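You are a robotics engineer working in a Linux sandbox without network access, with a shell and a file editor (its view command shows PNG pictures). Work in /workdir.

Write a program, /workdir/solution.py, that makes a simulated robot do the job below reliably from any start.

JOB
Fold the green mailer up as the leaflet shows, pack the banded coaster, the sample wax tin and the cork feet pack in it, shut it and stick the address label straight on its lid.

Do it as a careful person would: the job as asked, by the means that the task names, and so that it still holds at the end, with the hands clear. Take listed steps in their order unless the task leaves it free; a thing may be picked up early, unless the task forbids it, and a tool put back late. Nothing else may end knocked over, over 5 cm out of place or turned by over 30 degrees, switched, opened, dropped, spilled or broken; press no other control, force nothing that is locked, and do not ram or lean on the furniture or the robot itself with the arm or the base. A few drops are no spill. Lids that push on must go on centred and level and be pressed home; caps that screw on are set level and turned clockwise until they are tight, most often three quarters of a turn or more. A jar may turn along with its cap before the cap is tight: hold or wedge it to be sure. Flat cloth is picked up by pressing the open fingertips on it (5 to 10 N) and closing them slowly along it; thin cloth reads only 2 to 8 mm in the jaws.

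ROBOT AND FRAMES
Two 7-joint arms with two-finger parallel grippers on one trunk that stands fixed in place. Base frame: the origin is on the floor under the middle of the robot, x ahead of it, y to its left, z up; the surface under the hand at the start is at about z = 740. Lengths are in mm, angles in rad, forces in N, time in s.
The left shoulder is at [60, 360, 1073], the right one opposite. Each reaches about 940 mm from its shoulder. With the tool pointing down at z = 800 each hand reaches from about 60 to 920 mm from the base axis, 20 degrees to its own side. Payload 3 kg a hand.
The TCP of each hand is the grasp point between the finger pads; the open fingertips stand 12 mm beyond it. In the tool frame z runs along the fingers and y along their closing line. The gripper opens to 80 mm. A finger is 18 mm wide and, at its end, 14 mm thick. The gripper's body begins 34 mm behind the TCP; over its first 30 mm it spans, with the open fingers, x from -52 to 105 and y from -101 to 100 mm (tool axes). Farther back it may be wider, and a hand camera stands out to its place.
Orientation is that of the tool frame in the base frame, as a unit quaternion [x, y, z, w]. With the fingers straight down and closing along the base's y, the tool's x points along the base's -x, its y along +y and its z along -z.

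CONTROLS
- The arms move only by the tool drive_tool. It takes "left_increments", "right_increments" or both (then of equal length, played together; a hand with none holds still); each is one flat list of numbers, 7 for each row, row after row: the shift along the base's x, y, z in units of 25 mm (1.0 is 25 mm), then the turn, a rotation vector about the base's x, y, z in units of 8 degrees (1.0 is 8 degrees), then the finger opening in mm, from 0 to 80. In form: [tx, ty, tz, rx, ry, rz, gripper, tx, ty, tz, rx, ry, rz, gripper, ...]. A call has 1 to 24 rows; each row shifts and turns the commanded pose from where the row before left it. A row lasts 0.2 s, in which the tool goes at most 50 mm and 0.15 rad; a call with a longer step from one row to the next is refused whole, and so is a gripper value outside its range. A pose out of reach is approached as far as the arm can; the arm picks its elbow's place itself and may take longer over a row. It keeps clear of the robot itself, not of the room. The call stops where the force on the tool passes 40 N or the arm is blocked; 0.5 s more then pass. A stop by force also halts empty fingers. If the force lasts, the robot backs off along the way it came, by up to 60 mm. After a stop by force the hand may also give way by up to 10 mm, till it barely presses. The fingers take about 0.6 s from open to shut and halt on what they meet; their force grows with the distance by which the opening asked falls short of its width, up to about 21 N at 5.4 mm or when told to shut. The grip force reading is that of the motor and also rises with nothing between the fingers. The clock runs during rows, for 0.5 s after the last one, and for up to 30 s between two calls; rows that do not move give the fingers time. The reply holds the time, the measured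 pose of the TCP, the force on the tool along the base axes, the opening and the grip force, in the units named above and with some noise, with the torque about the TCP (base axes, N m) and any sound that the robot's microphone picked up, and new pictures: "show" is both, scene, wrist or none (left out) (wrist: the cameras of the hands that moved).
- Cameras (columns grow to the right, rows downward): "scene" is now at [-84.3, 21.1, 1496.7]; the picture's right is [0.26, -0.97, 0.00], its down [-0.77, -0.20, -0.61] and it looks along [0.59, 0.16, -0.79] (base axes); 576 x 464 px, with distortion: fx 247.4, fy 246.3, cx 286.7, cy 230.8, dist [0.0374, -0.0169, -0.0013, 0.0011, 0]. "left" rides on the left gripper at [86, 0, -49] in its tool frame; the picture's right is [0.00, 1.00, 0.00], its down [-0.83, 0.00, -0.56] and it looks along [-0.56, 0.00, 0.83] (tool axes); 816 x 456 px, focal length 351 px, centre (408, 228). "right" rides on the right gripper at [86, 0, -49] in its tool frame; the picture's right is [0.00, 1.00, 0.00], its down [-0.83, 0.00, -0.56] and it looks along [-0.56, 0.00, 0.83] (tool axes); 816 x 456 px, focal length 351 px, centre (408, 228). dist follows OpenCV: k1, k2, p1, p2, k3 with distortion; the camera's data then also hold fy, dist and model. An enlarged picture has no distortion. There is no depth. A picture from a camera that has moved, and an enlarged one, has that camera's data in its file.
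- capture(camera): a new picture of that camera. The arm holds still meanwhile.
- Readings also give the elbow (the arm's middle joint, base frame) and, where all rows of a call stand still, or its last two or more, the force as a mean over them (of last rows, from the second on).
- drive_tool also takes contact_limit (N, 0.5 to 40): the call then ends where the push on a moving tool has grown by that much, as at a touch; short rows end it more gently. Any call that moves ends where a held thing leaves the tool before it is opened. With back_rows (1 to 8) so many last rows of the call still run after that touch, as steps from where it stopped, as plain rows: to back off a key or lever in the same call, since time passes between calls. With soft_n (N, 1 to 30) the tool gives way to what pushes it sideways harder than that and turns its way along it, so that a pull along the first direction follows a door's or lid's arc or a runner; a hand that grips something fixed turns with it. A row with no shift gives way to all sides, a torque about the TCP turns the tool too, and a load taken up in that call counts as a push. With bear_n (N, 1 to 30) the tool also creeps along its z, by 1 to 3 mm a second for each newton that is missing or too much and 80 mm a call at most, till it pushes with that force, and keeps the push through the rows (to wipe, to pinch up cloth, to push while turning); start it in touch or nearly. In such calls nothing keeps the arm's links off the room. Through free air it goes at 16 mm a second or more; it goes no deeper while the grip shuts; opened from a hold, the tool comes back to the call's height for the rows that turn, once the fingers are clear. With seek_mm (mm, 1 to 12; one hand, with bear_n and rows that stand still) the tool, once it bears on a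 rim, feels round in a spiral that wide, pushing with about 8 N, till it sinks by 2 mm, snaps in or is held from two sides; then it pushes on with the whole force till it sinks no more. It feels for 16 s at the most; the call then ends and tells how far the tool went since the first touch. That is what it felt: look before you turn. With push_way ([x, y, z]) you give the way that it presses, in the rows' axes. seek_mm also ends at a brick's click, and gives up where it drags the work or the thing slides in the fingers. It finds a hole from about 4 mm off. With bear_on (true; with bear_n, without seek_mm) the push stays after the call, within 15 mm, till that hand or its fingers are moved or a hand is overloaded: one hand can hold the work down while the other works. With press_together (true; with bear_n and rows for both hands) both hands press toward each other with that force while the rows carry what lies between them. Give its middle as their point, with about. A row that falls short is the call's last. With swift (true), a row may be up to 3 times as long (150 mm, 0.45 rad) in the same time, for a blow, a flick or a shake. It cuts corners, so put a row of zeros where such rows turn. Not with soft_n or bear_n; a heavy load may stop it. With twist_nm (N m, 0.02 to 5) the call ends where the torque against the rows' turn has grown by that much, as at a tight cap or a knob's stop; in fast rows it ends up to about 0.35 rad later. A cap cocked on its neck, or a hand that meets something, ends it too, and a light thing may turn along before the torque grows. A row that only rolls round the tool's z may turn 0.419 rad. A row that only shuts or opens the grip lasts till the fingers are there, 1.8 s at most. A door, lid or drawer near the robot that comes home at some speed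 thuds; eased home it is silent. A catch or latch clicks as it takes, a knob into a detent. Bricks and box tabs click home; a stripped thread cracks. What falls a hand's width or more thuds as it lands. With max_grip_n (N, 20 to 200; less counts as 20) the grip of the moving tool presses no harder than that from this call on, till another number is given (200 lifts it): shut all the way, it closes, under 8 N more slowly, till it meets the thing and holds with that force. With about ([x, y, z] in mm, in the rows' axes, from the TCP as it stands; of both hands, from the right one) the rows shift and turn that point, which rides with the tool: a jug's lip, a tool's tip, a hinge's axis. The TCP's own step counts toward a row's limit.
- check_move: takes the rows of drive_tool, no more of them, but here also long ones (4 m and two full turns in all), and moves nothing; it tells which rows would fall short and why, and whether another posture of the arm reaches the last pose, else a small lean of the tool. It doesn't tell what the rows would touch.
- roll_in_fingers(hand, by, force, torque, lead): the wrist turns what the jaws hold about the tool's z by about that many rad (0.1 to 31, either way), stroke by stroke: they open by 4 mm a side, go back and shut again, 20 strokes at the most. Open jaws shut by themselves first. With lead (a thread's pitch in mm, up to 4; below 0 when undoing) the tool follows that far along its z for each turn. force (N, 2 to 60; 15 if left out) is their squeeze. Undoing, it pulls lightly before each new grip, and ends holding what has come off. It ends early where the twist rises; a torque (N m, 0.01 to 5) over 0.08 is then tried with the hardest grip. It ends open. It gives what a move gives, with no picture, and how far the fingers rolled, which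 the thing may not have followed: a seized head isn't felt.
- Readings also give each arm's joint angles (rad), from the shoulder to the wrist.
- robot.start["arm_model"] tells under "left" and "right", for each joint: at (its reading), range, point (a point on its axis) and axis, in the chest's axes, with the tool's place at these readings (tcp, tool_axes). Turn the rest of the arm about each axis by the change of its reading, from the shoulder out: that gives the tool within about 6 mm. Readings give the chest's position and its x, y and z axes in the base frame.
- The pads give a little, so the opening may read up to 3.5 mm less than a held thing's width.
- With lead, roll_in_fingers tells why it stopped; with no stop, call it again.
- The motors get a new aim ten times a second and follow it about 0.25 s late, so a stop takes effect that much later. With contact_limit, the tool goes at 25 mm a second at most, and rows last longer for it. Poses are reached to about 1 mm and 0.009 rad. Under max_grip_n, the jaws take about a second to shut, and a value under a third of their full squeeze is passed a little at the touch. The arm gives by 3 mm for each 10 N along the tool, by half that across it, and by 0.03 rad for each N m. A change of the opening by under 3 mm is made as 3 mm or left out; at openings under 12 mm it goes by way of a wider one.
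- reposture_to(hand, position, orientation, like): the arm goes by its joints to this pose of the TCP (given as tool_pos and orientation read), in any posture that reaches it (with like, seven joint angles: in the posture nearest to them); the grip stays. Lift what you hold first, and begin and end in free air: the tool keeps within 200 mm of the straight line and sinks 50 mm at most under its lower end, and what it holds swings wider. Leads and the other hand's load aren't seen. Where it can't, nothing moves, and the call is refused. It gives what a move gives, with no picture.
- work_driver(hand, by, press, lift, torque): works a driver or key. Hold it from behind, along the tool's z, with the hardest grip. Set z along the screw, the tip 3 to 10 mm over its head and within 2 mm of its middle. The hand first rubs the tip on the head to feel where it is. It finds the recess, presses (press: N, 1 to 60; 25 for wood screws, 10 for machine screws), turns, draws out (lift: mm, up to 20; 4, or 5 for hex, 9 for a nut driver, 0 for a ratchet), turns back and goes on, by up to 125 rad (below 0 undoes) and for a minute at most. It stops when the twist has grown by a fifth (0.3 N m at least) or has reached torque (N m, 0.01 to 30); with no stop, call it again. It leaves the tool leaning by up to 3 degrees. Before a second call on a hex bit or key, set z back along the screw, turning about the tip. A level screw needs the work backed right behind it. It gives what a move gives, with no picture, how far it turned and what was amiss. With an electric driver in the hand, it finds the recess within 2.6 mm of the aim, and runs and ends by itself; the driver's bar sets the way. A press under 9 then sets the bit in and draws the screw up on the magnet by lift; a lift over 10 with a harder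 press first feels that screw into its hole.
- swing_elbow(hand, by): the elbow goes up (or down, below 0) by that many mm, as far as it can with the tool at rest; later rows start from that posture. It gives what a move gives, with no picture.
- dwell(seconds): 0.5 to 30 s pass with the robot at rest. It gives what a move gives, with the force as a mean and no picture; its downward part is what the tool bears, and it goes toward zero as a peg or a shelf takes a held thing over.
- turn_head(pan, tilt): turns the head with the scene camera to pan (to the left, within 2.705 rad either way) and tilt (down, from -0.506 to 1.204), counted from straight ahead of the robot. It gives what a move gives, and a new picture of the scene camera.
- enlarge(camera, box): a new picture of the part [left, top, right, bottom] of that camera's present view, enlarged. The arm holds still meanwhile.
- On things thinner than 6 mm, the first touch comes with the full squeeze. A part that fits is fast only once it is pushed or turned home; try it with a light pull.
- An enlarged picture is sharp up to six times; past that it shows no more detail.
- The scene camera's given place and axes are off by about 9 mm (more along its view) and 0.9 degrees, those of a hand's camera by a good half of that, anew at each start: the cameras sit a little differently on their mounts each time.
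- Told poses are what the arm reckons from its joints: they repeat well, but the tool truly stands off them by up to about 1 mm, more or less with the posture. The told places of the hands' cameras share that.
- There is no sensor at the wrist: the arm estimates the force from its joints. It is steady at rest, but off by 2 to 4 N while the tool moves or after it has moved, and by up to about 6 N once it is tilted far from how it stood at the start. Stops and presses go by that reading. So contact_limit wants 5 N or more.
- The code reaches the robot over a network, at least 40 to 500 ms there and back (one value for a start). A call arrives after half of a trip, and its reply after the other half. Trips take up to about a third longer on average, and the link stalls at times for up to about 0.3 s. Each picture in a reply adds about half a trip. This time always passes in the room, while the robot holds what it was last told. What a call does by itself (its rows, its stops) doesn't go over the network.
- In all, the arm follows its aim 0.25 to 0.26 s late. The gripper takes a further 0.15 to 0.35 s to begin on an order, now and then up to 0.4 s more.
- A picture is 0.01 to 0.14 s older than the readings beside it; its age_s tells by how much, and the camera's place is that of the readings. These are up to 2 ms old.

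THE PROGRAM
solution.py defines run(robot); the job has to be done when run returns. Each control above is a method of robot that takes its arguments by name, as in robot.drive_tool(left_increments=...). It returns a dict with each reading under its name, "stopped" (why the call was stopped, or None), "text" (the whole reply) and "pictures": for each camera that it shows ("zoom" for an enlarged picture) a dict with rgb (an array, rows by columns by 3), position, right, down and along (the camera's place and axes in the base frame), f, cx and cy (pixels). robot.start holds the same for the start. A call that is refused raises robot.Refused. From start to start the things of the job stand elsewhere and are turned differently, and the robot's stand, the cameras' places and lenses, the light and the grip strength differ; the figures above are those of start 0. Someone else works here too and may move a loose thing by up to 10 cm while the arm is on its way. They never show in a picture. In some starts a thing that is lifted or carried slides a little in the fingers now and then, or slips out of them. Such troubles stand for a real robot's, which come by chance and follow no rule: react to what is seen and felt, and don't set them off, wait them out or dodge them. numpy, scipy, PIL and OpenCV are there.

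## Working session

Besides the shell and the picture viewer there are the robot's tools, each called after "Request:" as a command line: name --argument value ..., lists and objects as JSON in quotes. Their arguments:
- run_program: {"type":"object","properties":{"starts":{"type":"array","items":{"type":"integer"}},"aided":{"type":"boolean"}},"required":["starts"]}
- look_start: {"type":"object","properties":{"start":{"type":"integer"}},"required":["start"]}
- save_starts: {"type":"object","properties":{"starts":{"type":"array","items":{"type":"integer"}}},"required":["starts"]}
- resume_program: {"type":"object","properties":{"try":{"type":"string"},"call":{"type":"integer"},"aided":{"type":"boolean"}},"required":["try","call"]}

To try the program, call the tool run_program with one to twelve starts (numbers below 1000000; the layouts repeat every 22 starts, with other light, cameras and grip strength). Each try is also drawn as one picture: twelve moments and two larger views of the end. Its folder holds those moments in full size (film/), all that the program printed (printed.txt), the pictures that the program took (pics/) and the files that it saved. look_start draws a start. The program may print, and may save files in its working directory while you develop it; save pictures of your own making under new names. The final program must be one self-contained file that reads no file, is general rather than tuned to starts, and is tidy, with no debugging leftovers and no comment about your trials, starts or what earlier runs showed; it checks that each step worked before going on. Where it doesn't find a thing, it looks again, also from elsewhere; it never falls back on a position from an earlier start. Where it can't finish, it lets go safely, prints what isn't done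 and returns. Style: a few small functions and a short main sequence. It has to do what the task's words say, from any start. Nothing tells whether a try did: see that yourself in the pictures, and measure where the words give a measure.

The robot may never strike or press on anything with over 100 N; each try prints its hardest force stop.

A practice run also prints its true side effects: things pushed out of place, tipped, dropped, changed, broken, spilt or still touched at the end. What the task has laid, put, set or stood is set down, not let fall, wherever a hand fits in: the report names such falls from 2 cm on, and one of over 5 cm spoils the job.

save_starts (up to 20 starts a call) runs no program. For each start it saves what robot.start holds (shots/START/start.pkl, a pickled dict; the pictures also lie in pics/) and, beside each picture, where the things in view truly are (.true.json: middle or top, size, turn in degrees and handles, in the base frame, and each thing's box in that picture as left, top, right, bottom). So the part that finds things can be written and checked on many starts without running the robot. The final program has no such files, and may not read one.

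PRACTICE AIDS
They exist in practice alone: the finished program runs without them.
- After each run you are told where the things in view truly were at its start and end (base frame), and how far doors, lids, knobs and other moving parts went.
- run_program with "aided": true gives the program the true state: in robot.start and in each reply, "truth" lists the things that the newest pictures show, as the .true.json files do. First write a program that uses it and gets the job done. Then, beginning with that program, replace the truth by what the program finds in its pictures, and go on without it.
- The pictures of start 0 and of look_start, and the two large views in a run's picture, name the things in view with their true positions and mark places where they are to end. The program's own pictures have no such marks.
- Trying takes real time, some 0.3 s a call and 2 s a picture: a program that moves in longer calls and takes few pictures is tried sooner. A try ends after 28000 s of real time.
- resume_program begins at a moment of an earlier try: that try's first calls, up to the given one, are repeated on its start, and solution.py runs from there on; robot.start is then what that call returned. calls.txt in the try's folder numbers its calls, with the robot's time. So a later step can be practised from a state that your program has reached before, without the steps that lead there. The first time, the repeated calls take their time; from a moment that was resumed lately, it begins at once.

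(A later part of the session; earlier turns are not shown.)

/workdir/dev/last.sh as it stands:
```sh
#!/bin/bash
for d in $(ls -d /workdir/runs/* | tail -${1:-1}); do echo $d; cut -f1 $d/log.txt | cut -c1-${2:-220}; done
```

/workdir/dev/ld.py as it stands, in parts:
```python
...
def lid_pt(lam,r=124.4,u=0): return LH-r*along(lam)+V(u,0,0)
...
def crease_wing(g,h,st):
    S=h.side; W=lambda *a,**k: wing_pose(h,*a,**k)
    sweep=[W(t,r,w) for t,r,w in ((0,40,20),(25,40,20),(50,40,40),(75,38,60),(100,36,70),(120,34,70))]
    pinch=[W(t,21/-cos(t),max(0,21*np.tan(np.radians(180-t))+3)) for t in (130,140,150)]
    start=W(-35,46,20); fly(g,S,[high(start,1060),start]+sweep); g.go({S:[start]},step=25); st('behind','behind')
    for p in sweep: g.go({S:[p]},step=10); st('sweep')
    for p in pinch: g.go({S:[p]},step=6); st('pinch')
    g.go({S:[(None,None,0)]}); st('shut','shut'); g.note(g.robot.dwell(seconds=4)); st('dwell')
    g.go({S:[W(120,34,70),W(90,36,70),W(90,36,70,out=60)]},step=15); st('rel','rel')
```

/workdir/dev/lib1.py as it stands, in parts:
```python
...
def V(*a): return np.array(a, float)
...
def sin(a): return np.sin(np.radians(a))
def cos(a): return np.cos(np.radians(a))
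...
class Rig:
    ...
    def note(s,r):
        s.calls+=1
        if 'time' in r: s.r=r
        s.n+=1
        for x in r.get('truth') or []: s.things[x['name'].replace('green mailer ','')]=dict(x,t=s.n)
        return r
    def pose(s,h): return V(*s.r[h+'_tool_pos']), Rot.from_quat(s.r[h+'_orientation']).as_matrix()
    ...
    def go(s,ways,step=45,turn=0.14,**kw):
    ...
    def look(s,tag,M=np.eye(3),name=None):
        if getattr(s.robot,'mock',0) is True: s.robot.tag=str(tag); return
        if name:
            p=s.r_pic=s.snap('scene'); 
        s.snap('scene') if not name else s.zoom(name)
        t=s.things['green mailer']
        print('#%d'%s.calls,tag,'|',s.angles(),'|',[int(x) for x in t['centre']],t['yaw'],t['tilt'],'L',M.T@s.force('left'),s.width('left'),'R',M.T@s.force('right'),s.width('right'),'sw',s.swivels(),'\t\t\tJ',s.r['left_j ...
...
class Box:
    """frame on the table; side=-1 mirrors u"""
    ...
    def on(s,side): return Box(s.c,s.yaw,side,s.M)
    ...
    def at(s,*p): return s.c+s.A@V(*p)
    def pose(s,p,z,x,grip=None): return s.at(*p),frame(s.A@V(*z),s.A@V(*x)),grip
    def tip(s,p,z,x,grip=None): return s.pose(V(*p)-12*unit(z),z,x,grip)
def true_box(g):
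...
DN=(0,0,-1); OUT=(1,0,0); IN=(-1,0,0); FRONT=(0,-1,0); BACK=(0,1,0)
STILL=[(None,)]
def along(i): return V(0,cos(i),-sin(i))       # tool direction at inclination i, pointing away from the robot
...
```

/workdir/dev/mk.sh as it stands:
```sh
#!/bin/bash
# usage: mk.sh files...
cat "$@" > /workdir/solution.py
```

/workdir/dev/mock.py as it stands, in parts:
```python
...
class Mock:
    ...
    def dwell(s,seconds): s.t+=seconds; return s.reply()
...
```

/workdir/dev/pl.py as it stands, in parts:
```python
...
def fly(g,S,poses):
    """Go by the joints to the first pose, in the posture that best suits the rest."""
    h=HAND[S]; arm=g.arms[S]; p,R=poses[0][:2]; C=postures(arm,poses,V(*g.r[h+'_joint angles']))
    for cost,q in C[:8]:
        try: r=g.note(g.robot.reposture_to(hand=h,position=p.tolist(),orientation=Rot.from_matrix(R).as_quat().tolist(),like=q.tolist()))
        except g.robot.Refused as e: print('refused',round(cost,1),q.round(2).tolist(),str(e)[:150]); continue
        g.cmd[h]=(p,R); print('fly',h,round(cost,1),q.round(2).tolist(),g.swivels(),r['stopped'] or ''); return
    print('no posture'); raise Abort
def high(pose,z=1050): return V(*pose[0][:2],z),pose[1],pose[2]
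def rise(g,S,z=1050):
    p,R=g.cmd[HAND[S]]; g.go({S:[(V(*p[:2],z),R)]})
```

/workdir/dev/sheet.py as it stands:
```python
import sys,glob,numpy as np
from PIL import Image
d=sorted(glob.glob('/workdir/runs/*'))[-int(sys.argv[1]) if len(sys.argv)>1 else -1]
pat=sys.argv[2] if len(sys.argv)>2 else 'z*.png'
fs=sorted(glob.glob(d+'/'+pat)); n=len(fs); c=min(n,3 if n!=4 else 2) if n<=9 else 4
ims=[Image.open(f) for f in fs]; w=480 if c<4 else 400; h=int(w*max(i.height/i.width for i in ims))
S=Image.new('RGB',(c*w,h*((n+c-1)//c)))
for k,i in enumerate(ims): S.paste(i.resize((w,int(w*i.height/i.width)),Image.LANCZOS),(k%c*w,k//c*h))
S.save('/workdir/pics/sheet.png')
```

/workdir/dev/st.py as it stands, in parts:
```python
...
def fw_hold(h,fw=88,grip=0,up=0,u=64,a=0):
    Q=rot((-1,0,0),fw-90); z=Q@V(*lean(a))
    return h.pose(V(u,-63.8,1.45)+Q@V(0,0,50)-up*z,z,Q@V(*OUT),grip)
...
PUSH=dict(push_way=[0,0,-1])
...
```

```bash
cd /workdir; cat > dev/l2.sh <<'E'
#!/bin/bash
# log with the lid's angles only
/workdir/dev/last.sh 1 260 | sed -E 's/ (LBE|LFE|RBE|RFE|LIW|RIW|LOW|ROW|LWT|RWT|FW|BW)=-?[0-9]+//g' | cut -c1-${1:-170}
E
chmod +x dev/l2.sh; dev/l2.sh; python3 dev/sheet.py
```

```text
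/workdir/runs/090_start1
fly right 1.2 [-0.73, 0.82, 1.85, 2.25, -0.82, 1.3, 0.16] [68, 49] 
#7 held | RLW=-1 | [437, 84, 742] -102.0 0 L [ 0.3 -0.4 -1. ] 46.2 R [0.7 0.2 2.8] 2.6 sw [68, 45] 
fly left 14.3 [1.94, -0.57, -1.31, 2.17, -0.59, 1.2, -0.87] [32, 45] 
#11 tuck grip | LLW=-1 RLW=-1 | [437, 84, 742] -102.0 0 L [-0.8 -0.8  0.5] 2.6 R [-0.   0.6  4.1] 2.6 sw [28, 45] 
#13 half | LLW=-1 L=-3 RLW=-1 | [438, 83, 742] -103.0 0 L [-0.  -2.2  4.2] 2.6 R [0.1 2.7 3.1] 2.6 sw [4, 45] 
#16 bent | LLW=-1 L=-9 TF=103 | [438, 84, 742] -102.0 0 L [2.9 1.1 3.7] 2.6 R [-3.1  2.8  2.2] 2.6 sw [-19, 45] 
#20 rel | RLW=-1 TF=56 | [437, 84, 742] -102.0 0 L [-0.7  0.  -1.7] 50.0 R [1.4 1.1 4. ] 2.6 sw [29, 45] 
fly left 1.4 [1.83, -0.85, -1.62, 2.15, 0.24, 0.98, -1.72] [51, 45] 
#25 behind | LLW=-1 | [437, 84, 742] -102.0 0 L [-1.7 -1.   1. ] 20.0 R [0.3 1.1 1.3] 2.6 sw [54, 45] 
#27 sweep | LLW=2 | [437, 84, 742] -102.0 0 L [-1.8 -0.1  0.1] 20.0 R [ 0.3 -0.9  1. ] 2.6 sw [54, 45] 
#29 sweep | LLW=10 | [436, 84, 742] -102.0 0 L [-2.1 -0.8 -0.2] 19.8 R [ 1.8 -1.9  1.9] 2.6 sw [54, 45] 
#31 sweep | LLW=26 | [437, 83, 743] -102.0 1 L [-5.4  0.9  0.7] 39.6 R [ 3.1 -3.4  2.2] 2.5 sw [54, 45] 
#33 sweep | LLW=68 | [437, 83, 743] -103.0 1 L [-3.5 -0.5 -1.4] 59.5 R [4.1 0.3 3.7] 2.6 sw [54, 45] 
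#35 sweep | LLW=96 | [438, 83, 742] -103.0 0 L [-4.3 -1.4  0.6] 69.6 R [ 1.4 -2.2  2.7] 2.6 sw [55, 45] 
#37 sweep | LLW=113 L=-2 | [438, 83, 742] -103.0 0 L [-3.9 -0.8  0.2] 69.6 R [ 0.7 -1.4  2.2] 2.6 sw [55, 45] 
#39 pinch | LLW=124 L=1 | [437, 83, 742] -103.0 0 L [-4.  -0.4 -1.2] 27.9 R [ 4.5 -1.8  1.7] 2.6 sw [55, 45] 
#41 pinch | LLW=138 L=1 | [437, 82, 742] -103.0 0 L [-3.2 -1.1  0.9] 18.8 R [ 3.  -2.1  1.4] 2.6 sw [55, 45] 
#43 pinch | LLW=146 | [437, 83, 742] -103.0 0 L [-2.6 -0.5 -0.9] 14.6 R [ 2.7 -0.6  1.9] 2.6 sw [55, 45] 
#46 shut | LLW=172 | [435, 84, 742] -102.0 0 L [-6.6  1.7  0.3] 4.0 R [ 5.2 -0.6  3.6] 2.6 sw [55, 45] 
#48 dwell | LLW=172 | [435, 84, 742] -102.0 0 L [-6.9  1.6  0.4] 3.9 R [ 5.5 -0.7  3.9] 2.6 sw [55, 45] 
#51 rel | LLW=101 | [437, 84, 741] -102.0 0 L [-0.3 -1.3  0.4] 70.0 R [ 2.8 -0.6  2.9] 2.6 sw [53, 45] 
```

View /workdir/pics/sheet.png

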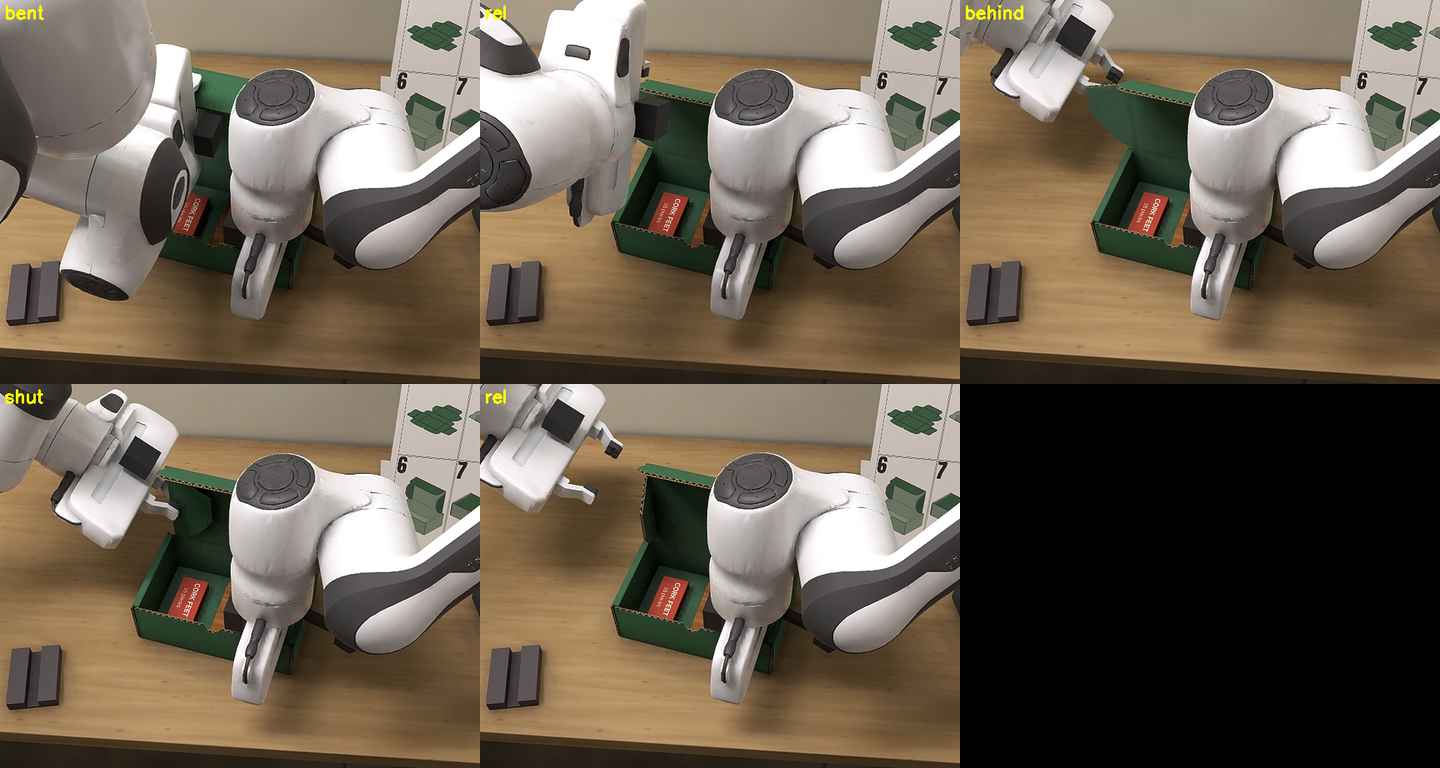

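```bash
cd /workdir; tail -4 runs/090_start1/calls.txt
```

```text
368 463.1 s capture
369 465.1 s drive_tool
370 465.2 s capture
371 465.4 s enlarge
```

```bash
cd /workdir; python3 - <<'E'
s=open('dev/ld.py').read()
s=s.replace("""    for p in sweep: g.go({S:[p]},step=10); st('sweep')
    for p in pinch: g.go({S:[p]},step=6); st('pinch')
    g.go({S:[(None,None,0)]}); st('shut','shut'); g.note(g.robot.dwell(seconds=4)); st('dwell')""","""    g.go({S:sweep},step=10); st('sweep'); g.go({S:pinch[:2]+[(*pinch[2][:2],6)]+STILL*3},step=6); st('shut'); g.note(g.robot.dwell(seconds=4))""")
s+='''
def vee(h,lam,th,incl,s,slack=0,sink=0):
    """the tuck crease between the fingertips, s deep"""
    z=along(incl); n=V(0,sin(incl),cos(incl)); L=incl-lam; T=lam-th+180-incl
    back=s*sin(L)/cos(L)+1.45/cos(L)+slack; front=s*sin(T)/cos(T)+1.45/cos(T)
    return h.tip(lid_pt(lam,124.4-sink)+s*z+(back-front)/2*n,z,OUT,min(80,back+front))
def shut_lid(g,h,st):
    S=h.side; K=lid_pt(90)
    over=lambda dv,dz,incl: h.tip(K+V(0,dv,dz)+37*V(0,sin(incl),cos(incl)),along(incl),OUT,60)
    fold=[over(-40,55,90),over(-42,20,90),over(-45,0,95),vee(h,90,104,105,22,8),vee(h,90,113,105,28)]
    arc=[vee(h,90-70*k,113,105-30*k,28+4*k,sink=1) for k in np.linspace(0,1,8)[1:]]
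    fly(g,S,[high(fold[0],1070)]+fold+arc)
    for p in fold: g.go({S:[p]},step=12); st('fold')
    st('vee','vee')
    for i,p in enumerate(arc): g.go({S:[p]},step=8); st('arc',i>4 and 'arc')
    push=lambda lam,incl: h.tip(lid_pt(lam,66)+V(0,0,1.5)-40*V(0,sin(incl),cos(incl)),along(incl),OUT,80)
    g.go({S:[push(19,84)]},step=5); st('open','open')
    for lam in (13,7,1): g.go({S:[push(lam,90)]},step=4); st('push')
    g.go({S:STILL*8},bear_n=12,**PUSH); st('pressed','pressed')
    g.go({S:[push(1,90),push(30,90)]},step=6); rise(g,S,950); st('up'); g.note(g.robot.dwell(seconds=5)); st('rest','rest')
'''
open('dev/ld.py','w').write(s)
E
cat > dev/m4.py <<'E'
def main(g):
    b=true_box(g); M=b.M
    def st(tag,name=None): g.look(tag,M,name)
    S=1; h=b.on(S); o=b.on(-S)
    rise(g,-1); g.go({1:[(None,None,44),(None,),(None,),fw_hold(h,90,44,90,75)]},step=20); g.go({1:[h.pose((260,-60,310),DN,OUT)]})
    fly(g,-1,[high(fw_hold(o,90,50,0,75)),fw_hold(o,90,50,0,75)]); g.go({-1:[fw_hold(o,90,40,40,75)]}); g.go({-1:[fw_hold(o,90,40,0,75),(None,None,0)]},step=20); st('held')
    b=true_box(g); b=Box(b.at(-40,0,0),b.yaw); h=b.on(S); o=b.on(-S); g.go({-1:[fw_hold(o,90,0,1,75),fw_hold(o,90,0,0,75)]},step=15); st('moved')
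    crease_wing(g,h,st); rise(g,1,1070)
    g.go({-1:[(None,None,44),(None,),(None,),fw_hold(o,90,44,90,75)]},step=20); g.go({-1:[o.pose((260,-60,310),DN,OUT)]}); st('free')
    b=true_box(g); shut_lid(g,b.on(1),st)
E
dev/mk.sh dev/lib1.py dev/pl.py dev/st.py dev/ld.py dev/m4.py; python3 dev/mock.py 1 v| cut -c1-700
```

```text
L1 [rest t=63 n=38] held> l:coas/cam 2; moved> r:sing 0.02; rel> r:sing 0.07; free> r:sink -125
fly left 2.3 [1.76, -1.16, -1.0, 2.61, -0.88, 1.48, -0.4] [65, -4]
fly right 6.2 [2.0, -0.86, -1.43, 2.53, 0.22, 0.1, -1.3] [57, 50]
fly right 3.5 [-0.4, 0.8, 1.55, 1.82, -0.81, 1.38, -0.08] [72, 50]
```

Request:
resume_program --try "090_start1" --call 369 --aided true

```text
start 1: the program ran to its end; ended at 541 s after 73 calls; force stops 0; side effects: none; picture: runs/091_start1/film.png
truly, at the start (base frame, mm): green mailer middle [410.0, 85.0, 741.0], turned -99.0 degrees; banded coaster middle [322.0, 318.0, 791.0], turned -90.0 degrees; green mailer inside top [414.0, 84.0, 743.0], turned -99.0 degrees; sample wax tin middle [341.0, 425.0, 748.0], turned -175.0 degrees; cork feet pack middle [503.0, 432.0, 748.0], turned 126.0 degrees; address label middle [426.0, -325.0, 815.0], turned -77.0 degrees; green mailer left inner wall middle [443.0, 292.0, 741.0], turned to 0.0 degrees (shut 90.0, open 0.0); green mailer left wall top middle [437.0, 257.0, 741.0], turned to 0.0 degrees (shut 90.0, open 0.0); coaster stand middle [322.0, 318.0, 748.0], turned -80.0 degrees; green mailer tuck flap middle [693.0, 40.0, 741.0], turned to -0.0 degrees (shut 90.0, open 0.0); green mailer right lid wing middle [584.0, -61.0, 741.0], turned to 0.0 degrees (shut 90.0, open 0.0); green mailer left outer wall middle [432.0,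 220.0, 741.0], turned to 0.0 degrees (shut 90.0, open 0.0); green mailer lid middle [601.0, 55.0, 741.0], turned to -0.0 degrees (shut 90.0, open 0.0); green mailer left front ear middle [335.0, 227.0, 741.0], turned to -0.0 degrees (shut 90.0, open 0.0); green mailer left back ear middle [525.0, 197.0, 741.0], turned to 0.0 degrees (shut 90.0, open 0.0); mailer leaflet middle [650.0, -335.0, 873.0], turned -94.0 degrees
truly, at the end (base frame, mm): green mailer middle [539.0, 61.0, 742.0], turned -161.0 degrees; banded coaster middle [512.0, 37.0, 749.0], turned -161.0 degrees; sample wax tin middle [530.0, 16.0, 763.0], turned -57.0 degrees; cork feet pack middle [600.0, 67.0, 751.0], turned 108.0 degrees; address label middle [426.0, -325.0, 815.0], turned -77.0 degrees; green mailer tuck flap middle [517.0, 124.0, 873.0], turned to 53.2 degrees (shut 90.0, open 0.0); green mailer lid middle [542.0, 50.0, 845.0], turned to 52.8 degrees (shut 90.0, open 0.0); green mailer left lid wing middle [625.0, 94.0, 825.0], turned to 89.0 degrees (shut 90.0, open 0.0); green mailer right lid wing middle [433.0, 10.0, 849.0], turned to -10.5 degrees (shut 90.0, open 0.0); green mailer front wall middle [518.0, 121.0, 775.0], turned to 90.8 degrees (shut 90.0, open 0.0); green mailer left wall top middle [633.0, 94.0, 808.0], turned to 90.6 degrees (shut 90.0, open 0.0); green mailer right wall top middle [444.0, 29.0, 808.0], turned to 94.9 degrees (shut 90.0, open 0.0); green mailer left front ear middle [622.0, 126.0, 773.0], turned to 89.6 degrees (shut 90.0, open 0.0); green mailer left inner wall middle [630.0, 92.0, 775.0], turned to 88.8 degrees (shut 90.0, open 0.0); green mailer back wall middle [559.0, 1.0, 775.0], turned to 91.1 degrees (shut 90.0, open 0.0); green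 mailer right inner wall middle [447.0, 30.0, 775.0], turned to 84.5 degrees (shut 90.0, open 0.0)
truly, parts that move: green mailer left inner wall turns from 90 (shut) to 0 (open) degrees: 0 at the start, 0 to 88.8 on the way, 88.8 at the end; green mailer left wall top turns from 90 (shut) to 0 (open) degrees: 0 at the start, 0 to 91.2 on the way, 90.6 at the end; green mailer tuck flap turns from 90 (shut) to 0 (open) degrees: -0 at the start, -0.3 to 103.2 on the way, 53.2 at the end; green mailer right lid wing turns from 90 (shut) to 0 (open) degrees: 0 at the start, -22.5 to 2.6 on the way, -10.5 at the end; green mailer left outer wall turns from 90 (shut) to 0 (open) degrees: 0 at the start, 0 to 89.6 on the way, 89.6 at the end; green mailer lid turns from 90 (shut) to 0 (open) degrees: -0 at the start, -9.1 to 86.5 on the way, 52.8 at the end; green mailer left front ear turns from 90 (shut) to 0 (open) degrees: -0 at the start, -0 to 89.6 on the way, 89.6 at the end; green mailer left back ear turns from 90 (shut) to 0 (open) degrees: 0 at the start, 0 to 89.6 on the way, 89.6 at the end
```

```bash
cd /workdir; dev/l2.sh; python3 dev/sheet.py
```

```text
/workdir/runs/091_start1
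fly left 1.0 [1.79, -1.13, -1.05, 2.54, -0.91, 1.47, -0.51] [60, 60] 
#8 held | LLW=101 TF=60 | [510, 55, 741] -124.0 0 L [-0.  -0.9  0. ] 0.0 R [ 0.5 -0.6  1.8] 44.5 sw [53, 60] 
#10 moved | LLW=88 L=21 TF=59 | [541, 47, 741] -140.0 0 L [-0.3 -1.2 -0.1] 0.0 R [ 0.3 -0.9  2.5] 44.5 sw [56, 60] 
fly right 5.9 [-1.19, 0.87, 1.48, 2.34, -1.92, 0.0, 0.85] [56, 51] 
#14 behind | L=22 RLW=2 | [542, 47, 741] -141.0 0 L [ 0.2 -1.3  0.5] 0.0 R [-0.2 -1.1  1.4] 20.5 sw [56, 77] 
#16 sweep | L=27 RLW=3 TF=51 | [539, 68, 741] -157.0 0 L [ 0.3 -1.3 -0.1] 0.0 R [ 1.2 -2.9  1.6] 69.7 sw [56, 84] 
#18 shut | L=27 RLW=2 TF=50 | [536, 72, 741] -162.0 0 L [-0.6 -0.5  0.6] 0.0 R [-0.3 -1.8 -0.5] 5.0 sw [56, 82] 
#22 rel | LLW=88 L=27 RLW=2 TF=50 | [536, 72, 741] -162.0 0 L [-0.2 -0.4  0.5] 0.0 R [-0.1  1.1 -1. ] 69.6 sw [56, 77] 
#26 free | LLW=88 L=20 RLW=1 TF=46 | [536, 72, 741] -162.0 0 L [-1.3 -0.4 -0.2] 44.3 R [ 0.8 -0.9  0.4] 69.6 sw [60, 56] 
fly right 1.2 [-0.48, 0.8, 1.49, 1.73, -0.82, 1.4, 0.83] [60, 46] 
#29 fold | LLW=88 L=20 RLW=1 TF=46 | [536, 72, 741] -162.0 0 L [-0.3 -1.4  0.1] 44.3 R [ 0.2 -0.5  3.5] 59.6 sw [60, 46] 
#31 fold | LLW=88 L=20 RLW=1 TF=46 | [536, 72, 741] -162.0 0 L [-0.6 -0.9 -0.4] 44.3 R [0.3 2.2 2.5] 59.6 sw [60, 46] 
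#33 fold | LLW=88 L=20 RLW=1 TF=46 | [536, 72, 741] -162.0 0 L [-0.9 -1.1  0.1] 44.3 R [0.8 1.5 2.4] 59.6 sw [60, 49] 
#35 fold | LLW=88 L=24 RLW=1 TF=53 | [536, 72, 741] -162.0 0 L [-0.8 -1.4 -0.6] 44.3 R [-0.1  1.2  0.7] 59.6 sw [60, 54] 
#37 fold | LLW=88 L=33 RLW=1 TF=53 | [536, 72, 748] -162.0 6 L [-0.6 -1.4 -0.5] 44.3 R [-0.9  1.1  5.8] 47.9 sw [60, 54] 
#39 vee | LLW=88 L=33 RLW=1 TF=53 | [536, 72, 748] -162.0 6 L [-0.6 -1.4 -0.5] 44.3 R [-0.9  1.1  5.8] 47.9 sw [60, 54] 
#41 arc | LLW=88 L=38 RLW=1 TF=53 | [540, 60, 741] -161.0 0 L [-0.6 -0.9 -0.1] 44.3 R [-1.2  0.9  4.8] 44.0 sw [60, 51] 
#43 arc | LLW=88 L=44 RLW=1 TF=53 | [540, 60, 741] -161.0 0 L [-0.4 -0.8  0.2] 44.3 R [1.6 1.6 3.2] 43.8 sw [60, 50] 
#45 arc | LLW=88 L=51 RLW=-5 TF=53 | [539, 61, 741] -161.0 0 L [-0.  -0.9  0. ] 44.3 R [2.1 0.3 3. ] 43.9 sw [60, 48] 
#47 arc | LLW=88 L=60 RLW=-10 TF=53 | [539, 62, 741] -161.0 0 L [-0.8 -0.3  0.9] 44.3 R [ 0.3 -0.5  5.9] 43.9 sw [60, 46] 
#49 arc | LLW=89 L=68 RLW=-14 TF=53 | [539, 61, 741] -161.0 0 L [-0.  -0.3  0.6] 44.3 R [ 0.2 -0.2  5.7] 46.8 sw [60, 45] 
#52 arc | LLW=89 L=77 RLW=-17 TF=53 | [540, 61, 741] -161.0 0 L [-0.3 -0.1  0.5] 44.3 R [ 2.4 -2.2  4.4] 49.8 sw [60, 45] 
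#55 arc | LLW=89 L=84 RLW=-22 TF=53 | [540, 58, 741] -162.0 0 L [0.6 0.3 0.1] 44.3 R [-0.5 -0.4  5.1] 56.8 sw [60, 44] 
#58 open | LLW=89 L=73 RLW=-15 TF=57 | [539, 61, 741] -161.0 0 L [-0.1 -0.4 -0.6] 44.3 R [4.1 1.2 3.6] 79.9 sw [60, 46] 
#60 push | LLW=89 L=78 RLW=-18 TF=57 | [539, 61, 741] -161.0 0 L [-0.1  0.1 -0.4] 44.3 R [-0.1  2.   4.9] 79.8 sw [60, 48] 
#62 push | LLW=89 L=83 TF=57 | [539, 61, 741] -161.0 0 L [0.  0.  0.2] 44.3 R [1.7 0.5 6.1] 79.9 sw [60, 49] 
#64 push | LLW=89 L=86 TF=53 | [539, 61, 741] -161.0 0 L [0.1 0.1 0.1] 44.3 R [ 0.9 -0.6  9.3] 79.8 sw [60, 48] 
#67 pressed | LLW=89 L=86 TF=49 | [539, 61, 741] -161.0 0 L [-0.3  0.1  0.1] 44.3 R [ 2.4 -1.  13.3] 80.0 sw [60, 48] 
#70 up | LLW=89 L=53 RLW=-10 TF=53 | [539, 61, 742] -161.0 0 L [ 0.2 -0.4  0. ] 44.3 R [-0.3 -0.4 -0.5] 79.8 sw [60, 47] 
#73 rest | LLW=89 L=53 RLW=-10 TF=53 | [539, 61, 742] -161.0 0 L [ 0.2 -0.3  0. ] 44.3 R [-0.3 -0.3 -0.6] 79.8 sw [60, 47] 
```

```bash
cd /workdir; cat >> dev/ld.py <<'E'
def front_way(h,u,grip):
    """from above and in front, under the folded tuck, to the front wall"""
    return [h.tip((u,-63.8+dv,z),DN,OUT,grip) for dv,z in ((-60,310),(-60,78),(0,73),(0,40))]
def hold_front(g,h,u):
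    W=front_way(h,u,36); fly(g,h.side,W); g.go({h.side:W[1:2]}); g.go({h.side:W[2:]+[(None,None,0)]},step=20)
def free_front(g,h,u):
    W=front_way(h,u,36)[::-1]; g.go({h.side:[(None,None,36),(None,),(None,)]+W[1:3]},step=20); g.go({h.side:[W[3],h.pose((260,-100,310),DN,OUT)]})
E
cat > dev/m4.py <<'E'
def main(g):
    b=true_box(g); M=b.M
    def st(tag,name=None): g.look(tag,M,name)
    S=1; h=b.on(S); o=b.on(-S)
    rise(g,-1); free_front(g,h,75); st('left')
    hold_front(g,o,40); st('held','held')
    b=true_box(g); b=Box(b.at(-40,0,0),b.yaw); h=b.on(S); o=b.on(-S); g.go({-1:[front_way(o,40,0)[-1]]},step=15); st('moved')
    crease_wing(g,h,st); rise(g,1,1070)
    free_front(g,o,40); st('free')
    b=true_box(g); shut_lid(g,b.on(1),st)
E
dev/mk.sh dev/lib1.py dev/pl.py dev/st.py dev/ld.py dev/m4.py; python3 dev/mock.py 1 | cut -c1-700
```

```text
L1 [rest t=67 n=38] moved> r:sing 0.02; rel> r:sing 0.07; free> r:sink -125
```

Request:
resume_program --try "090_start1" --call 369 --aided true

```text
start 1: the program ran to its end; ended at 547 s after 75 calls; force stops 0; side effects: none; picture: runs/092_start1/film.png
truly, at the start (base frame, mm): green mailer middle [410.0, 85.0, 741.0], turned -99.0 degrees; banded coaster middle [322.0, 318.0, 791.0], turned -90.0 degrees; green mailer inside top [414.0, 84.0, 743.0], turned -99.0 degrees; sample wax tin middle [341.0, 425.0, 748.0], turned -175.0 degrees; cork feet pack middle [503.0, 432.0, 748.0], turned 126.0 degrees; address label middle [426.0, -325.0, 815.0], turned -77.0 degrees; green mailer left inner wall middle [443.0, 292.0, 741.0], turned to 0.0 degrees (shut 90.0, open 0.0); green mailer left wall top middle [437.0, 257.0, 741.0], turned to 0.0 degrees (shut 90.0, open 0.0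); coaster stand middle [322.0, 318.0, 748.0], turned -80.0 degrees; green mailer tuck flap middle [693.0, 40.0, 741.0], turned to -0.0 degrees (shut 90.0, open 0.0); green mailer right lid wing middle [584.0, -61.0, 741.0], turned to 0.0 degrees (shut 90.0, open 0.0); green mailer left outer wall middle [432.0, 220.0, 741.0], turned to 0.0 degrees (shut 90.0, open 0.0); green mailer lid middle [601.0, 55.0, 741.0], turned to -0.0 degrees (shut 90.0, open 0.0); green mailer left front ear middle [335.0, 227.0, 741.0], turned to -0.0 degrees (shut 90.0, open 0.0); green mailer left back ear middle [525.0, 197.0, 741.0], turned to 0.0 degrees (shut 90.0, open 0.0); mailer leaflet middle [650.0, -335.0, 873.0], turned -94.0 degrees
truly, at the end (base frame, mm): green mailer middle [467.0, 120.0, 741.0], turned -102.0 degrees; banded coaster middle [459.0, 87.0, 749.0], turned -102.0 degrees; cork feet pack middle [479.0, 179.0, 751.0], turned 169.0 degrees; address label middle [426.0, -325.0, 815.0], turned -77.0 degrees; green mailer tuck flap middle [404.0, 133.0, 871.0], turned to 61.5 degrees (shut 90.0, open 0.0); green mailer lid middle [480.0, 117.0, 846.0], turned to 51.9 degrees (shut 90.0, open 0.0); green mailer right lid wing middle [446.0, 35.0, 827.0], turned to 99.8 degrees (shut 90.0, open 0.0); green mailer left lid wing middle [483.0, 206.0, 827.0], turned to 100.9 degrees (shut 90.0, open 0.0); green mailer front wall middle [405.0, 133.0, 775.0], turned to 90.8 degrees (shut 90.0, open 0.0); green mailer right wall top middle [446.0, 22.0, 809.0], turned to 88.6 degrees (shut 90.0, open 0.0); green mailer left wall top middle [488.0, 218.0, 808.0], turned to 90.4 degrees (shut 90.0, open 0.0); green mailer right inner wall middle [447.0, 26.0, 776.0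], turned to 90.8 degrees (shut 90.0, open 0.0); green mailer right front ear middle [412.0, 29.0, 773.0], turned to 89.6 degrees (shut 90.0, open 0.0); green mailer back wall middle [529.0, 107.0, 775.0], turned to 91.1 degrees (shut 90.0, open 0.0); green mailer left inner wall middle [487.0, 214.0, 775.0], turned to 89.0 degrees (shut 90.0, open 0.0); green mailer right outer wall middle [446.0, 19.0, 775.0], turned to 89.6 degrees (shut 90.0, open 0.0)
truly, parts that move: green mailer left inner wall turns from 90 (shut) to 0 (open) degrees: 0 at the start, 0 to 89 on the way, 89 at the end; green mailer left wall top turns from 90 (shut) to 0 (open) degrees: 0 at the start, 0 to 90.8 on the way, 90.4 at the end; green mailer tuck flap turns from 90 (shut) to 0 (open) degrees: -0 at the start, -0 to 112.9 on the way, 61.5 at the end; green mailer right lid wing turns from 90 (shut) to 0 (open) degrees: 0 at the start, -1.2 to 170.9 on the way, 99.8 at the end; green mailer left outer wall turns from 90 (shut) to 0 (open) degrees: 0 at the start, 0 to 89.6 on the way, 89.6 at the end; green mailer lid turns from 90 (shut) to 0 (open) degrees: -0 at the start, -1.6 to 85.7 on the way, 51.9 at the end; green mailer left front ear turns from 90 (shut) to 0 (open) degrees: -0 at the start, -0 to -0 on the way, -0 at the end; green mailer left back ear turns from 90 (shut) to 0 (open) degrees: 0 at the start, 0 to 0 on the way, 0 at the end
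```

```bash
cd /workdir; dev/l2.sh; python3 dev/sheet.py
```

```text
/workdir/runs/092_start1
#5 left | LLW=101 L=-1 RLW=-1 TF=56 | [437, 84, 741] -102.0 0 L [-1.6 -0.6 -0.6] 70.0 R [-1.7  1.9  2.2] 35.6 sw [51, 66] 
fly left 1.6 [1.82, -1.18, -0.93, 2.63, -0.84, 1.51, -0.36] [67, 66] 
#10 held | LLW=101 L=-1 | [437, 84, 741] -102.0 0 L [ 0.  -1.   0.3] 2.3 R [ 1.9 -1.   3. ] 35.6 sw [61, 66] 
#12 moved | LLW=101 L=-1 | [445, 123, 742] -102.0 0 L [ 0.2 -1.8  0.5] 2.3 R [0.1 1.4 2.5] 35.6 sw [60, 66] 
fly right 5.3 [-1.27, 0.34, 1.83, 2.38, 1.32, 0.44, -2.04] [60, 23] 
#16 behind | LLW=101 L=-1 RLW=-1 | [445, 123, 742] -102.0 0 L [-1.4 -1.5  1.1] 2.3 R [-1.   0.4  1.4] 19.6 sw [60, 43] 
#18 sweep | L=-2 RLW=114 TF=56 | [446, 124, 742] -102.0 0 L [-1.5  0.1  0.4] 2.3 R [ 1.7 -3.1  0.8] 70.2 sw [60, 41] 
#20 shut | L=2 RLW=171 TF=56 | [446, 124, 741] -102.0 0 L [-2.9 -1.8 -1.4] 2.3 R [ 2.6 -0.1  0.9] 6.2 sw [60, 39] 
#24 rel | LLW=101 RLW=100 | [446, 123, 742] -102.0 0 L [-0.6 -0.2  0.7] 2.3 R [-1.1 -2.1  1.5] 70.0 sw [60, 42] 
#28 free | LLW=101 RLW=100 TF=56 | [461, 120, 741] -102.0 0 L [ 0.8 -0.8 -0.2] 36.3 R [ 0.6 -0.6  0.7] 70.0 sw [67, 30] 
fly right 1.9 [-0.19, 0.83, 1.38, 1.57, -0.82, 1.43, -0.11] [67, 46] 
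#31 fold | LLW=101 RLW=100 TF=56 | [461, 120, 741] -102.0 0 L [ 0.3 -0.4 -0.3] 36.3 R [0.2 1.  0.6] 60.0 sw [67, 47] 
#33 fold | LLW=101 RLW=100 TF=68 | [461, 120, 741] -102.0 0 L [ 0.3 -0.5 -0.3] 36.3 R [-1.5 -0.3  4.8] 60.0 sw [67, 46] 
#35 fold | LLW=101 RLW=100 TF=91 | [462, 120, 742] -102.0 0 L [ 0.8 -0.8  0. ] 36.3 R [-0.1 -1.4  7.5] 60.1 sw [67, 49] 
#37 fold | LLW=101 L=5 RLW=100 TF=99 | [463, 120, 741] -102.0 0 L [ 0.5 -0.8  0.4] 36.3 R [-0.7 -0.7  6.4] 57.3 sw [67, 54] 
#39 fold | LLW=101 L=5 RLW=100 TF=109 | [463, 120, 741] -102.0 0 L [ 0.8 -1.   0.8] 36.3 R [-1.6  0.3  6. ] 47.5 sw [67, 54] 
#41 vee | LLW=101 L=5 RLW=100 TF=109 | [463, 120, 741] -102.0 0 L [ 0.8 -1.   0.8] 36.3 R [-1.6  0.3  6. ] 47.5 sw [67, 54] 
#43 arc | LLW=101 L=10 RLW=100 TF=112 | [463, 120, 741] -102.0 0 L [ 0.2 -1.   0.4] 36.3 R [-1.2  0.7  7.1] 44.6 sw [67, 51] 
#45 arc | LLW=101 L=18 RLW=100 TF=113 | [461, 121, 741] -102.0 0 L [ 0.1 -1.6 -0.1] 36.3 R [-0.6  1.3  4.1] 43.4 sw [67, 49] 
#47 arc | LLW=101 L=27 RLW=100 TF=112 | [461, 121, 741] -102.0 0 L [ 0.3 -1.3 -0.3] 36.3 R [0.6 1.9 6.6] 43.5 sw [67, 46] 
#49 arc | LLW=101 L=38 RLW=100 TF=113 | [461, 121, 741] -102.0 0 L [ 0.3 -1.2 -0.2] 36.3 R [-1.9  0.1  9.5] 43.5 sw [67, 45] 
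#51 arc | LLW=101 L=47 RLW=100 TF=112 | [462, 121, 741] -102.0 0 L [ 0.3 -1.2  0.1] 36.3 R [-0.8  0.3  6.9] 47.1 sw [67, 42] 
#54 arc | LLW=101 L=58 RLW=100 TF=108 | [465, 120, 741] -102.0 0 L [-0.1 -0.9  0.2] 36.3 R [0.2 1.  5.3] 50.7 sw [67, 40] 
#57 arc | LLW=101 L=70 RLW=100 TF=92 | [474, 118, 741] -102.0 0 L [-0.6 -0.7  0.3] 36.3 R [ 1.  -2.1  6.2] 56.9 sw [67, 38] 
#60 open | LLW=101 L=69 RLW=100 TF=66 | [467, 120, 741] -102.0 0 L [-0.9 -0.9 -0.9] 36.3 R [-0.3  2.1  3.2] 80.0 sw [67, 43] 
#62 push | LLW=101 L=75 RLW=100 TF=66 | [467, 120, 741] -102.0 0 L [-1.3 -0.4 -0.1] 36.3 R [-0.8 -0.1  4.9] 79.9 sw [67, 46] 
#64 push | LLW=101 L=81 RLW=100 TF=66 | [467, 120, 741] -102.0 0 L [-1.3 -0.4 -0.1] 36.3 R [ 1.  -2.   4.5] 79.9 sw [67, 46] 
#66 push | LLW=101 L=86 RLW=100 TF=61 | [467, 120, 741] -102.0 0 L [-1.3 -0.5 -0.3] 36.3 R [ 0.6 -1.8  7. ] 79.8 sw [67, 45] 
#69 pressed | LLW=101 L=86 RLW=100 TF=60 | [467, 120, 741] -102.0 0 L [-1.1 -0.4  0. ] 36.3 R [ 2.8 -2.7 12.9] 79.7 sw [67, 45] 
#72 up | LLW=101 L=52 RLW=100 TF=62 | [467, 120, 741] -102.0 0 L [-0.7  0.5 -0.2] 36.3 R [0.3 1.5 0.8] 79.9 sw [67, 44] 
#75 rest | LLW=101 L=52 RLW=100 TF=62 | [467, 120, 741] -102.0 0 L [-0.8  0.2 -0.3] 36.3 R [ 1.3 -0.   2.1] 79.9 sw [67, 44] 
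```

```bash
cd /workdir; python3 - <<'E'
s=open('dev/ld.py').read()
s=s.replace("(*pinch[2][:2],6)","(*pinch[2][:2],9.5)")
s=s.replace("def free_front(g,h,u):\n    W=front_way(h,u,36)[::-1]; g.go({h.side:[(None,None,36),(None,),(None,)]+W[1:3]},step=20); g.go({h.side:[W[3],h.pose((260,-100,310),DN,OUT)]})",
"def free_front(g,h,u,st):\n    W=front_way(h,u,36)[::-1]; g.go({h.side:[(None,None,36),(None,)]}); st('op'); g.go({h.side:W[1:2]},step=20); st('up'); g.go({h.side:W[2:3]},step=20); st('fw'); g.go({h.side:[W[3],h.pose((260,-100,310),DN,OUT)]})")
a=s.index("    fold=[over"); 
s=s[:a]+'''    fold=[over(-40,55,90),over(-42,20,90),over(-45,0,98),vee(h,90,104,110,20,6),vee(h,88,114,113,27),vee(h,86,123,111,31)]
    arc=[vee(h,lam,123,lam+25,31) for lam in np.linspace(86,21,8)[1:]]
    fly(g,S,[high(fold[0],1070)]+fold+arc)
    g.go({S:fold[:3]},step=12)
    for p in fold[3:]: g.go({S:[p]},step=8); st('fold')
    for i,p in enumerate(arc): g.go({S:[p]},step=8); st('arc',i>4 and 'arc')
    def push(lam,incl,w):
        n=V(0,sin(incl),cos(incl)); return h.tip(lid_pt(lam,90)+1.5*V(0,sin(lam),cos(lam))-w/2*n,along(incl),OUT,w)
    g.go({S:[push(21,62,arc[-1][2]),push(19,76,50),push(17,90,60)]},step=5); st('open','open')
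    for lam in (9,1): g.go({S:[push(lam,90,60)]},step=4); st('push')
    g.go({S:STILL*8},bear_n=12,**PUSH); st('pressed','pressed')
    g.go({S:[push(1,90,60),push(30,90,60)]},step=6); rise(g,S,950); st('up'); g.note(g.robot.dwell(seconds=5)); st('rest','rest')
'''+s[s.index("def front_way"):]
open('dev/ld.py','w').write(s)
s=open('dev/m4.py').read().replace("free_front(g,h,75)","free_front(g,h,75,st)").replace("free_front(g,o,40)","st('risen'); free_front(g,o,40,st)")
open('dev/m4.py','w').write(s)
E
dev/mk.sh dev/lib1.py dev/pl.py dev/st.py dev/ld.py dev/m4.py; python3 dev/mock.py 1 | cut -c1-700
```

```text
L1 [rest t=70 n=40] moved> r:sing 0.02; rel> r:sing 0.07; free> r:sink -125
```

Request:
resume_program --try "090_start1" --call 369 --aided true

```text
start 1: the program ran to its end; ended at 551 s after 79 calls; force stops 0; side effects: none; picture: runs/093_start1/film.png
truly, at the start (base frame, mm): green mailer middle [410.0, 85.0, 741.0], turned -99.0 degrees; banded coaster middle [322.0, 318.0, 791.0], turned -90.0 degrees; green mailer inside top [414.0, 84.0, 743.0], turned -99.0 degrees; sample wax tin middle [341.0, 425.0, 748.0], turned -175.0 degrees; cork feet pack middle [503.0, 432.0, 748.0], turned 126.0 degrees; address label middle [426.0, -325.0, 815.0], turned -77.0 degrees; green mailer left inner wall middle [443.0, 292.0, 741.0], turned to 0.0 degrees (shut 90.0, open 0.0); green mailer left wall top middle [437.0, 257.0, 741.0], turned to 0.0 degrees (shut 90.0, open 0.0); coaster stand middle [322.0, 318.0, 748.0], turned -80.0 degrees; green mailer tuck flap middle [693.0, 40.0, 741.0], turned to -0.0 degrees (shut 90.0, open 0.0); green mailer right lid wing middle [584.0, -61.0, 741.0], turned to 0.0 degrees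 (shut 90.0, open 0.0); green mailer left outer wall middle [432.0, 220.0, 741.0], turned to 0.0 degrees (shut 90.0, open 0.0); green mailer lid middle [601.0, 55.0, 741.0], turned to -0.0 degrees (shut 90.0, open 0.0); green mailer left front ear middle [335.0, 227.0, 741.0], turned to -0.0 degrees (shut 90.0, open 0.0); green mailer left back ear middle [525.0, 197.0, 741.0], turned to 0.0 degrees (shut 90.0, open 0.0); mailer leaflet middle [650.0, -335.0, 873.0], turned -94.0 degrees
truly, at the end (base frame, mm): green mailer middle [465.0, 120.0, 741.0], turned -102.0 degrees; address label middle [426.0, -325.0, 815.0], turned -77.0 degrees; green mailer lid middle [465.0, 120.0, 806.0], turned to 91.0 degrees (shut 90.0, open 0.0); green mailer front wall middle [402.0, 133.0, 775.0], turned to 89.2 degrees (shut 90.0, open 0.0); green mailer tuck flap middle [405.0, 133.0, 774.0], turned to 88.6 degrees (shut 90.0, open 0.0); green mailer right wall top middle [444.0, 22.0, 809.0], turned to 88.4 degrees (shut 90.0, open 0.0); green mailer left wall top middle [486.0, 218.0, 809.0], turned to 90.3 degrees (shut 90.0, open 0.0); green mailer left lid wing middle [483.0, 205.0, 782.0], turned to 100.9 degrees (shut 90.0, open 0.0); green mailer right lid wing middle [446.0, 31.0, 781.0], turned to 93.3 degrees (shut 90.0, open 0.0); green mailer right front ear middle [409.0, 29.0, 774.0], turned to 89.6 degrees (shut 90.0, open 0.0); green mailer left front ear middle [451.0, 225.0, 774.0], turned to 89.6 degrees (shut 90.0, open 0.0); green mailer right inner wall middle [445.0, 25.0, 776.0], turned to 91.0 degrees (shut 90.0, open 0.0); green mailer left inner wall middle [485.0, 214.0, 775.0], turned to 89.1 degrees (shut 90.0, open 0.0); green mailer back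 wall middle [527.0, 106.0, 775.0], turned to 91.1 degrees (shut 90.0, open 0.0); green mailer right outer wall middle [443.0, 18.0, 775.0], turned to 89.6 degrees (shut 90.0, open 0.0); green mailer left outer wall middle [487.0, 221.0, 775.0], turned to 89.6 degrees (shut 90.0, open 0.0)
truly, parts that move: green mailer left inner wall turns from 90 (shut) to 0 (open) degrees: 0 at the start, 0 to 89.1 on the way, 89.1 at the end; green mailer left wall top turns from 90 (shut) to 0 (open) degrees: 0 at the start, 0 to 90.8 on the way, 90.3 at the end; green mailer tuck flap turns from 90 (shut) to 0 (open) degrees: -0 at the start, -0 to 114.8 on the way, 88.6 at the end; green mailer right lid wing turns from 90 (shut) to 0 (open) degrees: 0 at the start, -1.2 to 161.5 on the way, 93.3 at the end; green mailer left outer wall turns from 90 (shut) to 0 (open) degrees: 0 at the start, 0 to 89.6 on the way, 89.6 at the end; green mailer lid turns from 90 (shut) to 0 (open) degrees: -0 at the start, -1.8 to 91 on the way, 91 at the end; green mailer left front ear turns from 90 (shut) to 0 (open) degrees: -0 at the start, -0 to 89.6 on the way, 89.6 at the end; green mailer left back ear turns from 90 (shut) to 0 (open) degrees: 0 at the start, 0 to 0 on the way, 0 at the end
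```

```bash
cd /workdir; dev/l2.sh | tail -n +6; python3 dev/sheet.py
```

```text
fly left 1.6 [1.82, -1.18, -0.93, 2.63, -0.84, 1.51, -0.36] [67, 67] 
#15 held | LLW=101 L=-1 | [437, 84, 742] -102.0 0 L [-0.1 -0.1  0.3] 2.4 R [-0.2  0.4  2.7] 35.6 sw [61, 67] 
#17 moved | LLW=101 L=-1 | [445, 123, 742] -102.0 0 L [ 0.2 -0.9 -0.4] 2.4 R [0.7 0.2 0.9] 35.6 sw [60, 67] 
fly right 5.3 [-1.28, 0.34, 1.83, 2.38, 1.32, 0.44, -2.04] [60, 23] 
#21 behind | LLW=101 L=-1 RLW=-1 | [446, 123, 742] -102.0 0 L [ 0.3 -1.4 -0.5] 2.4 R [ 1.  -2.7  2.7] 19.6 sw [60, 43] 
#23 sweep | L=-2 RLW=114 TF=56 | [446, 123, 742] -102.0 0 L [-1.6 -0.5 -0.4] 2.3 R [ 3.3 -0.5 -1.3] 70.2 sw [60, 40] 
#25 shut | L=2 RLW=162 TF=56 | [446, 124, 742] -102.0 0 L [-2.2 -1.6 -0.4] 2.3 R [ 2.6  0.6 -0.4] 9.4 sw [60, 38] 
#29 rel | LLW=101 RLW=94 | [446, 123, 742] -102.0 0 L [-0.7 -0.5  0.2] 2.3 R [-1.   0.6 -0.8] 70.4 sw [60, 42] 
#31 risen | LLW=101 L=-1 | [446, 123, 741] -102.0 0 L [-0.  -1.4 -0.2] 2.3 R [-0.5 -0.8 -1.9] 70.4 sw [60, 29] 
#33 op | LLW=101 | [461, 119, 741] -102.0 0 L [-0.  -0.7 -0.3] 36.3 R [-0.9  0.2 -1.1] 70.4 sw [60, 30] 
#35 up | LLW=101 L=1 | [457, 121, 741] -102.0 0 L [-0.1 -0.6 -0.9] 36.3 R [-1.2 -0.3 -0.2] 70.4 sw [60, 30] 
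#37 fw | LLW=101 L=1 TF=56 | [457, 121, 741] -102.0 0 L [-0.8 -0.5 -1. ] 36.3 R [-2.7 -0.2  0. ] 70.4 sw [14, 30] 
#39 free | LLW=101 L=1 RLW=93 TF=56 | [457, 121, 741] -102.0 0 L [-0.6 -1.5 -0.1] 36.3 R [-0.6  0.1  0.6] 70.4 sw [65, 30] 
fly right 2.4 [-0.21, 1.03, 1.56, 1.56, -1.03, 1.57, -0.02] [65, 60] 
#43 fold | LLW=101 L=3 RLW=93 TF=98 | [462, 119, 741] -102.0 0 L [ 0.5 -0.7  0.7] 36.3 R [0.1 0.4 6.7] 46.7 sw [65, 68] 
#45 fold | LLW=101 L=5 RLW=93 TF=110 | [462, 119, 741] -102.0 0 L [ 0.1 -0.9 -0.1] 36.3 R [ 1.1 -0.1  7.2] 37.8 sw [65, 70] 
#47 fold | LLW=101 L=8 RLW=93 TF=115 | [462, 119, 742] -102.0 0 L [-0.  -0.9 -0.2] 36.3 R [ 0.6 -1.   9.1] 36.6 sw [65, 70] 
#49 arc | LLW=101 L=15 RLW=93 TF=115 | [463, 119, 741] -102.0 0 L [-0.4 -1.1 -0.3] 36.3 R [ 1.1 -3.8  9.4] 36.2 sw [65, 65] 
#51 arc | LLW=101 L=24 RLW=93 TF=115 | [463, 120, 741] -102.0 0 L [-0.4 -0.9  0.2] 36.3 R [ 3.1 -1.3  9.2] 36.1 sw [65, 61] 
#53 arc | LLW=101 L=34 RLW=93 TF=115 | [464, 119, 741] -102.0 0 L [-0.8 -0.8  0.3] 36.3 R [ 0.2 -0.4  5.9] 35.8 sw [65, 56] 
#55 arc | LLW=101 L=42 RLW=93 TF=115 | [464, 119, 741] -102.0 0 L [-1.8 -0.3 -0.4] 36.3 R [-0.8 -0.7  5.8] 35.5 sw [65, 52] 
#57 arc | LLW=101 L=52 RLW=93 TF=114 | [465, 119, 741] -102.0 0 L [-1.8  0.2 -0.7] 36.3 R [ 0.3 -0.   1.4] 35.6 sw [65, 47] 
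#60 arc | LLW=101 L=60 RLW=93 TF=112 | [466, 118, 741] -102.0 0 L [-1.  -0.3 -0.9] 36.3 R [0.2 0.6 4.7] 35.6 sw [65, 43] 
#63 arc | LLW=101 L=70 RLW=93 TF=107 | [468, 118, 741] -102.0 0 L [-1.3 -0.4 -0.1] 36.3 R [ 2.5 -1.2  5.2] 35.6 sw [65, 42] 
#66 open | LLW=101 L=72 RLW=93 TF=102 | [465, 120, 741] -102.0 0 L [-1.8 -0.7  0.3] 36.3 R [-0.3  0.   3.8] 59.8 sw [65, 59] 
#68 push | LLW=101 L=80 RLW=93 TF=98 | [465, 120, 741] -102.0 0 L [-1.6 -0.7  0.4] 36.3 R [0.6 1.1 5.3] 59.7 sw [65, 58] 
#70 push | LLW=101 L=87 RLW=93 TF=93 | [465, 120, 741] -102.0 0 L [-1.1 -0.5  0.7] 36.3 R [-0.3  1.8  4.6] 59.9 sw [65, 59] 
#73 pressed | LLW=101 L=91 RLW=93 TF=89 | [465, 120, 741] -102.0 0 L [-1.  -0.7  0.6] 36.3 R [ 0.1 -0.4 11.5] 59.7 sw [65, 59] 
#76 up | LLW=101 L=91 RLW=93 TF=89 | [465, 120, 741] -102.0 0 L [-0.3  0.   0.3] 36.3 R [ 0.9 -0.6  0.7] 59.7 sw [65, 59] 
#79 rest | LLW=101 L=91 RLW=93 TF=89 | [465, 120, 741] -102.0 0 L [-0.6 -0.1  0.3] 36.3 R [ 1.  -1.2  1.3] 59.7 sw [65, 59] 
```

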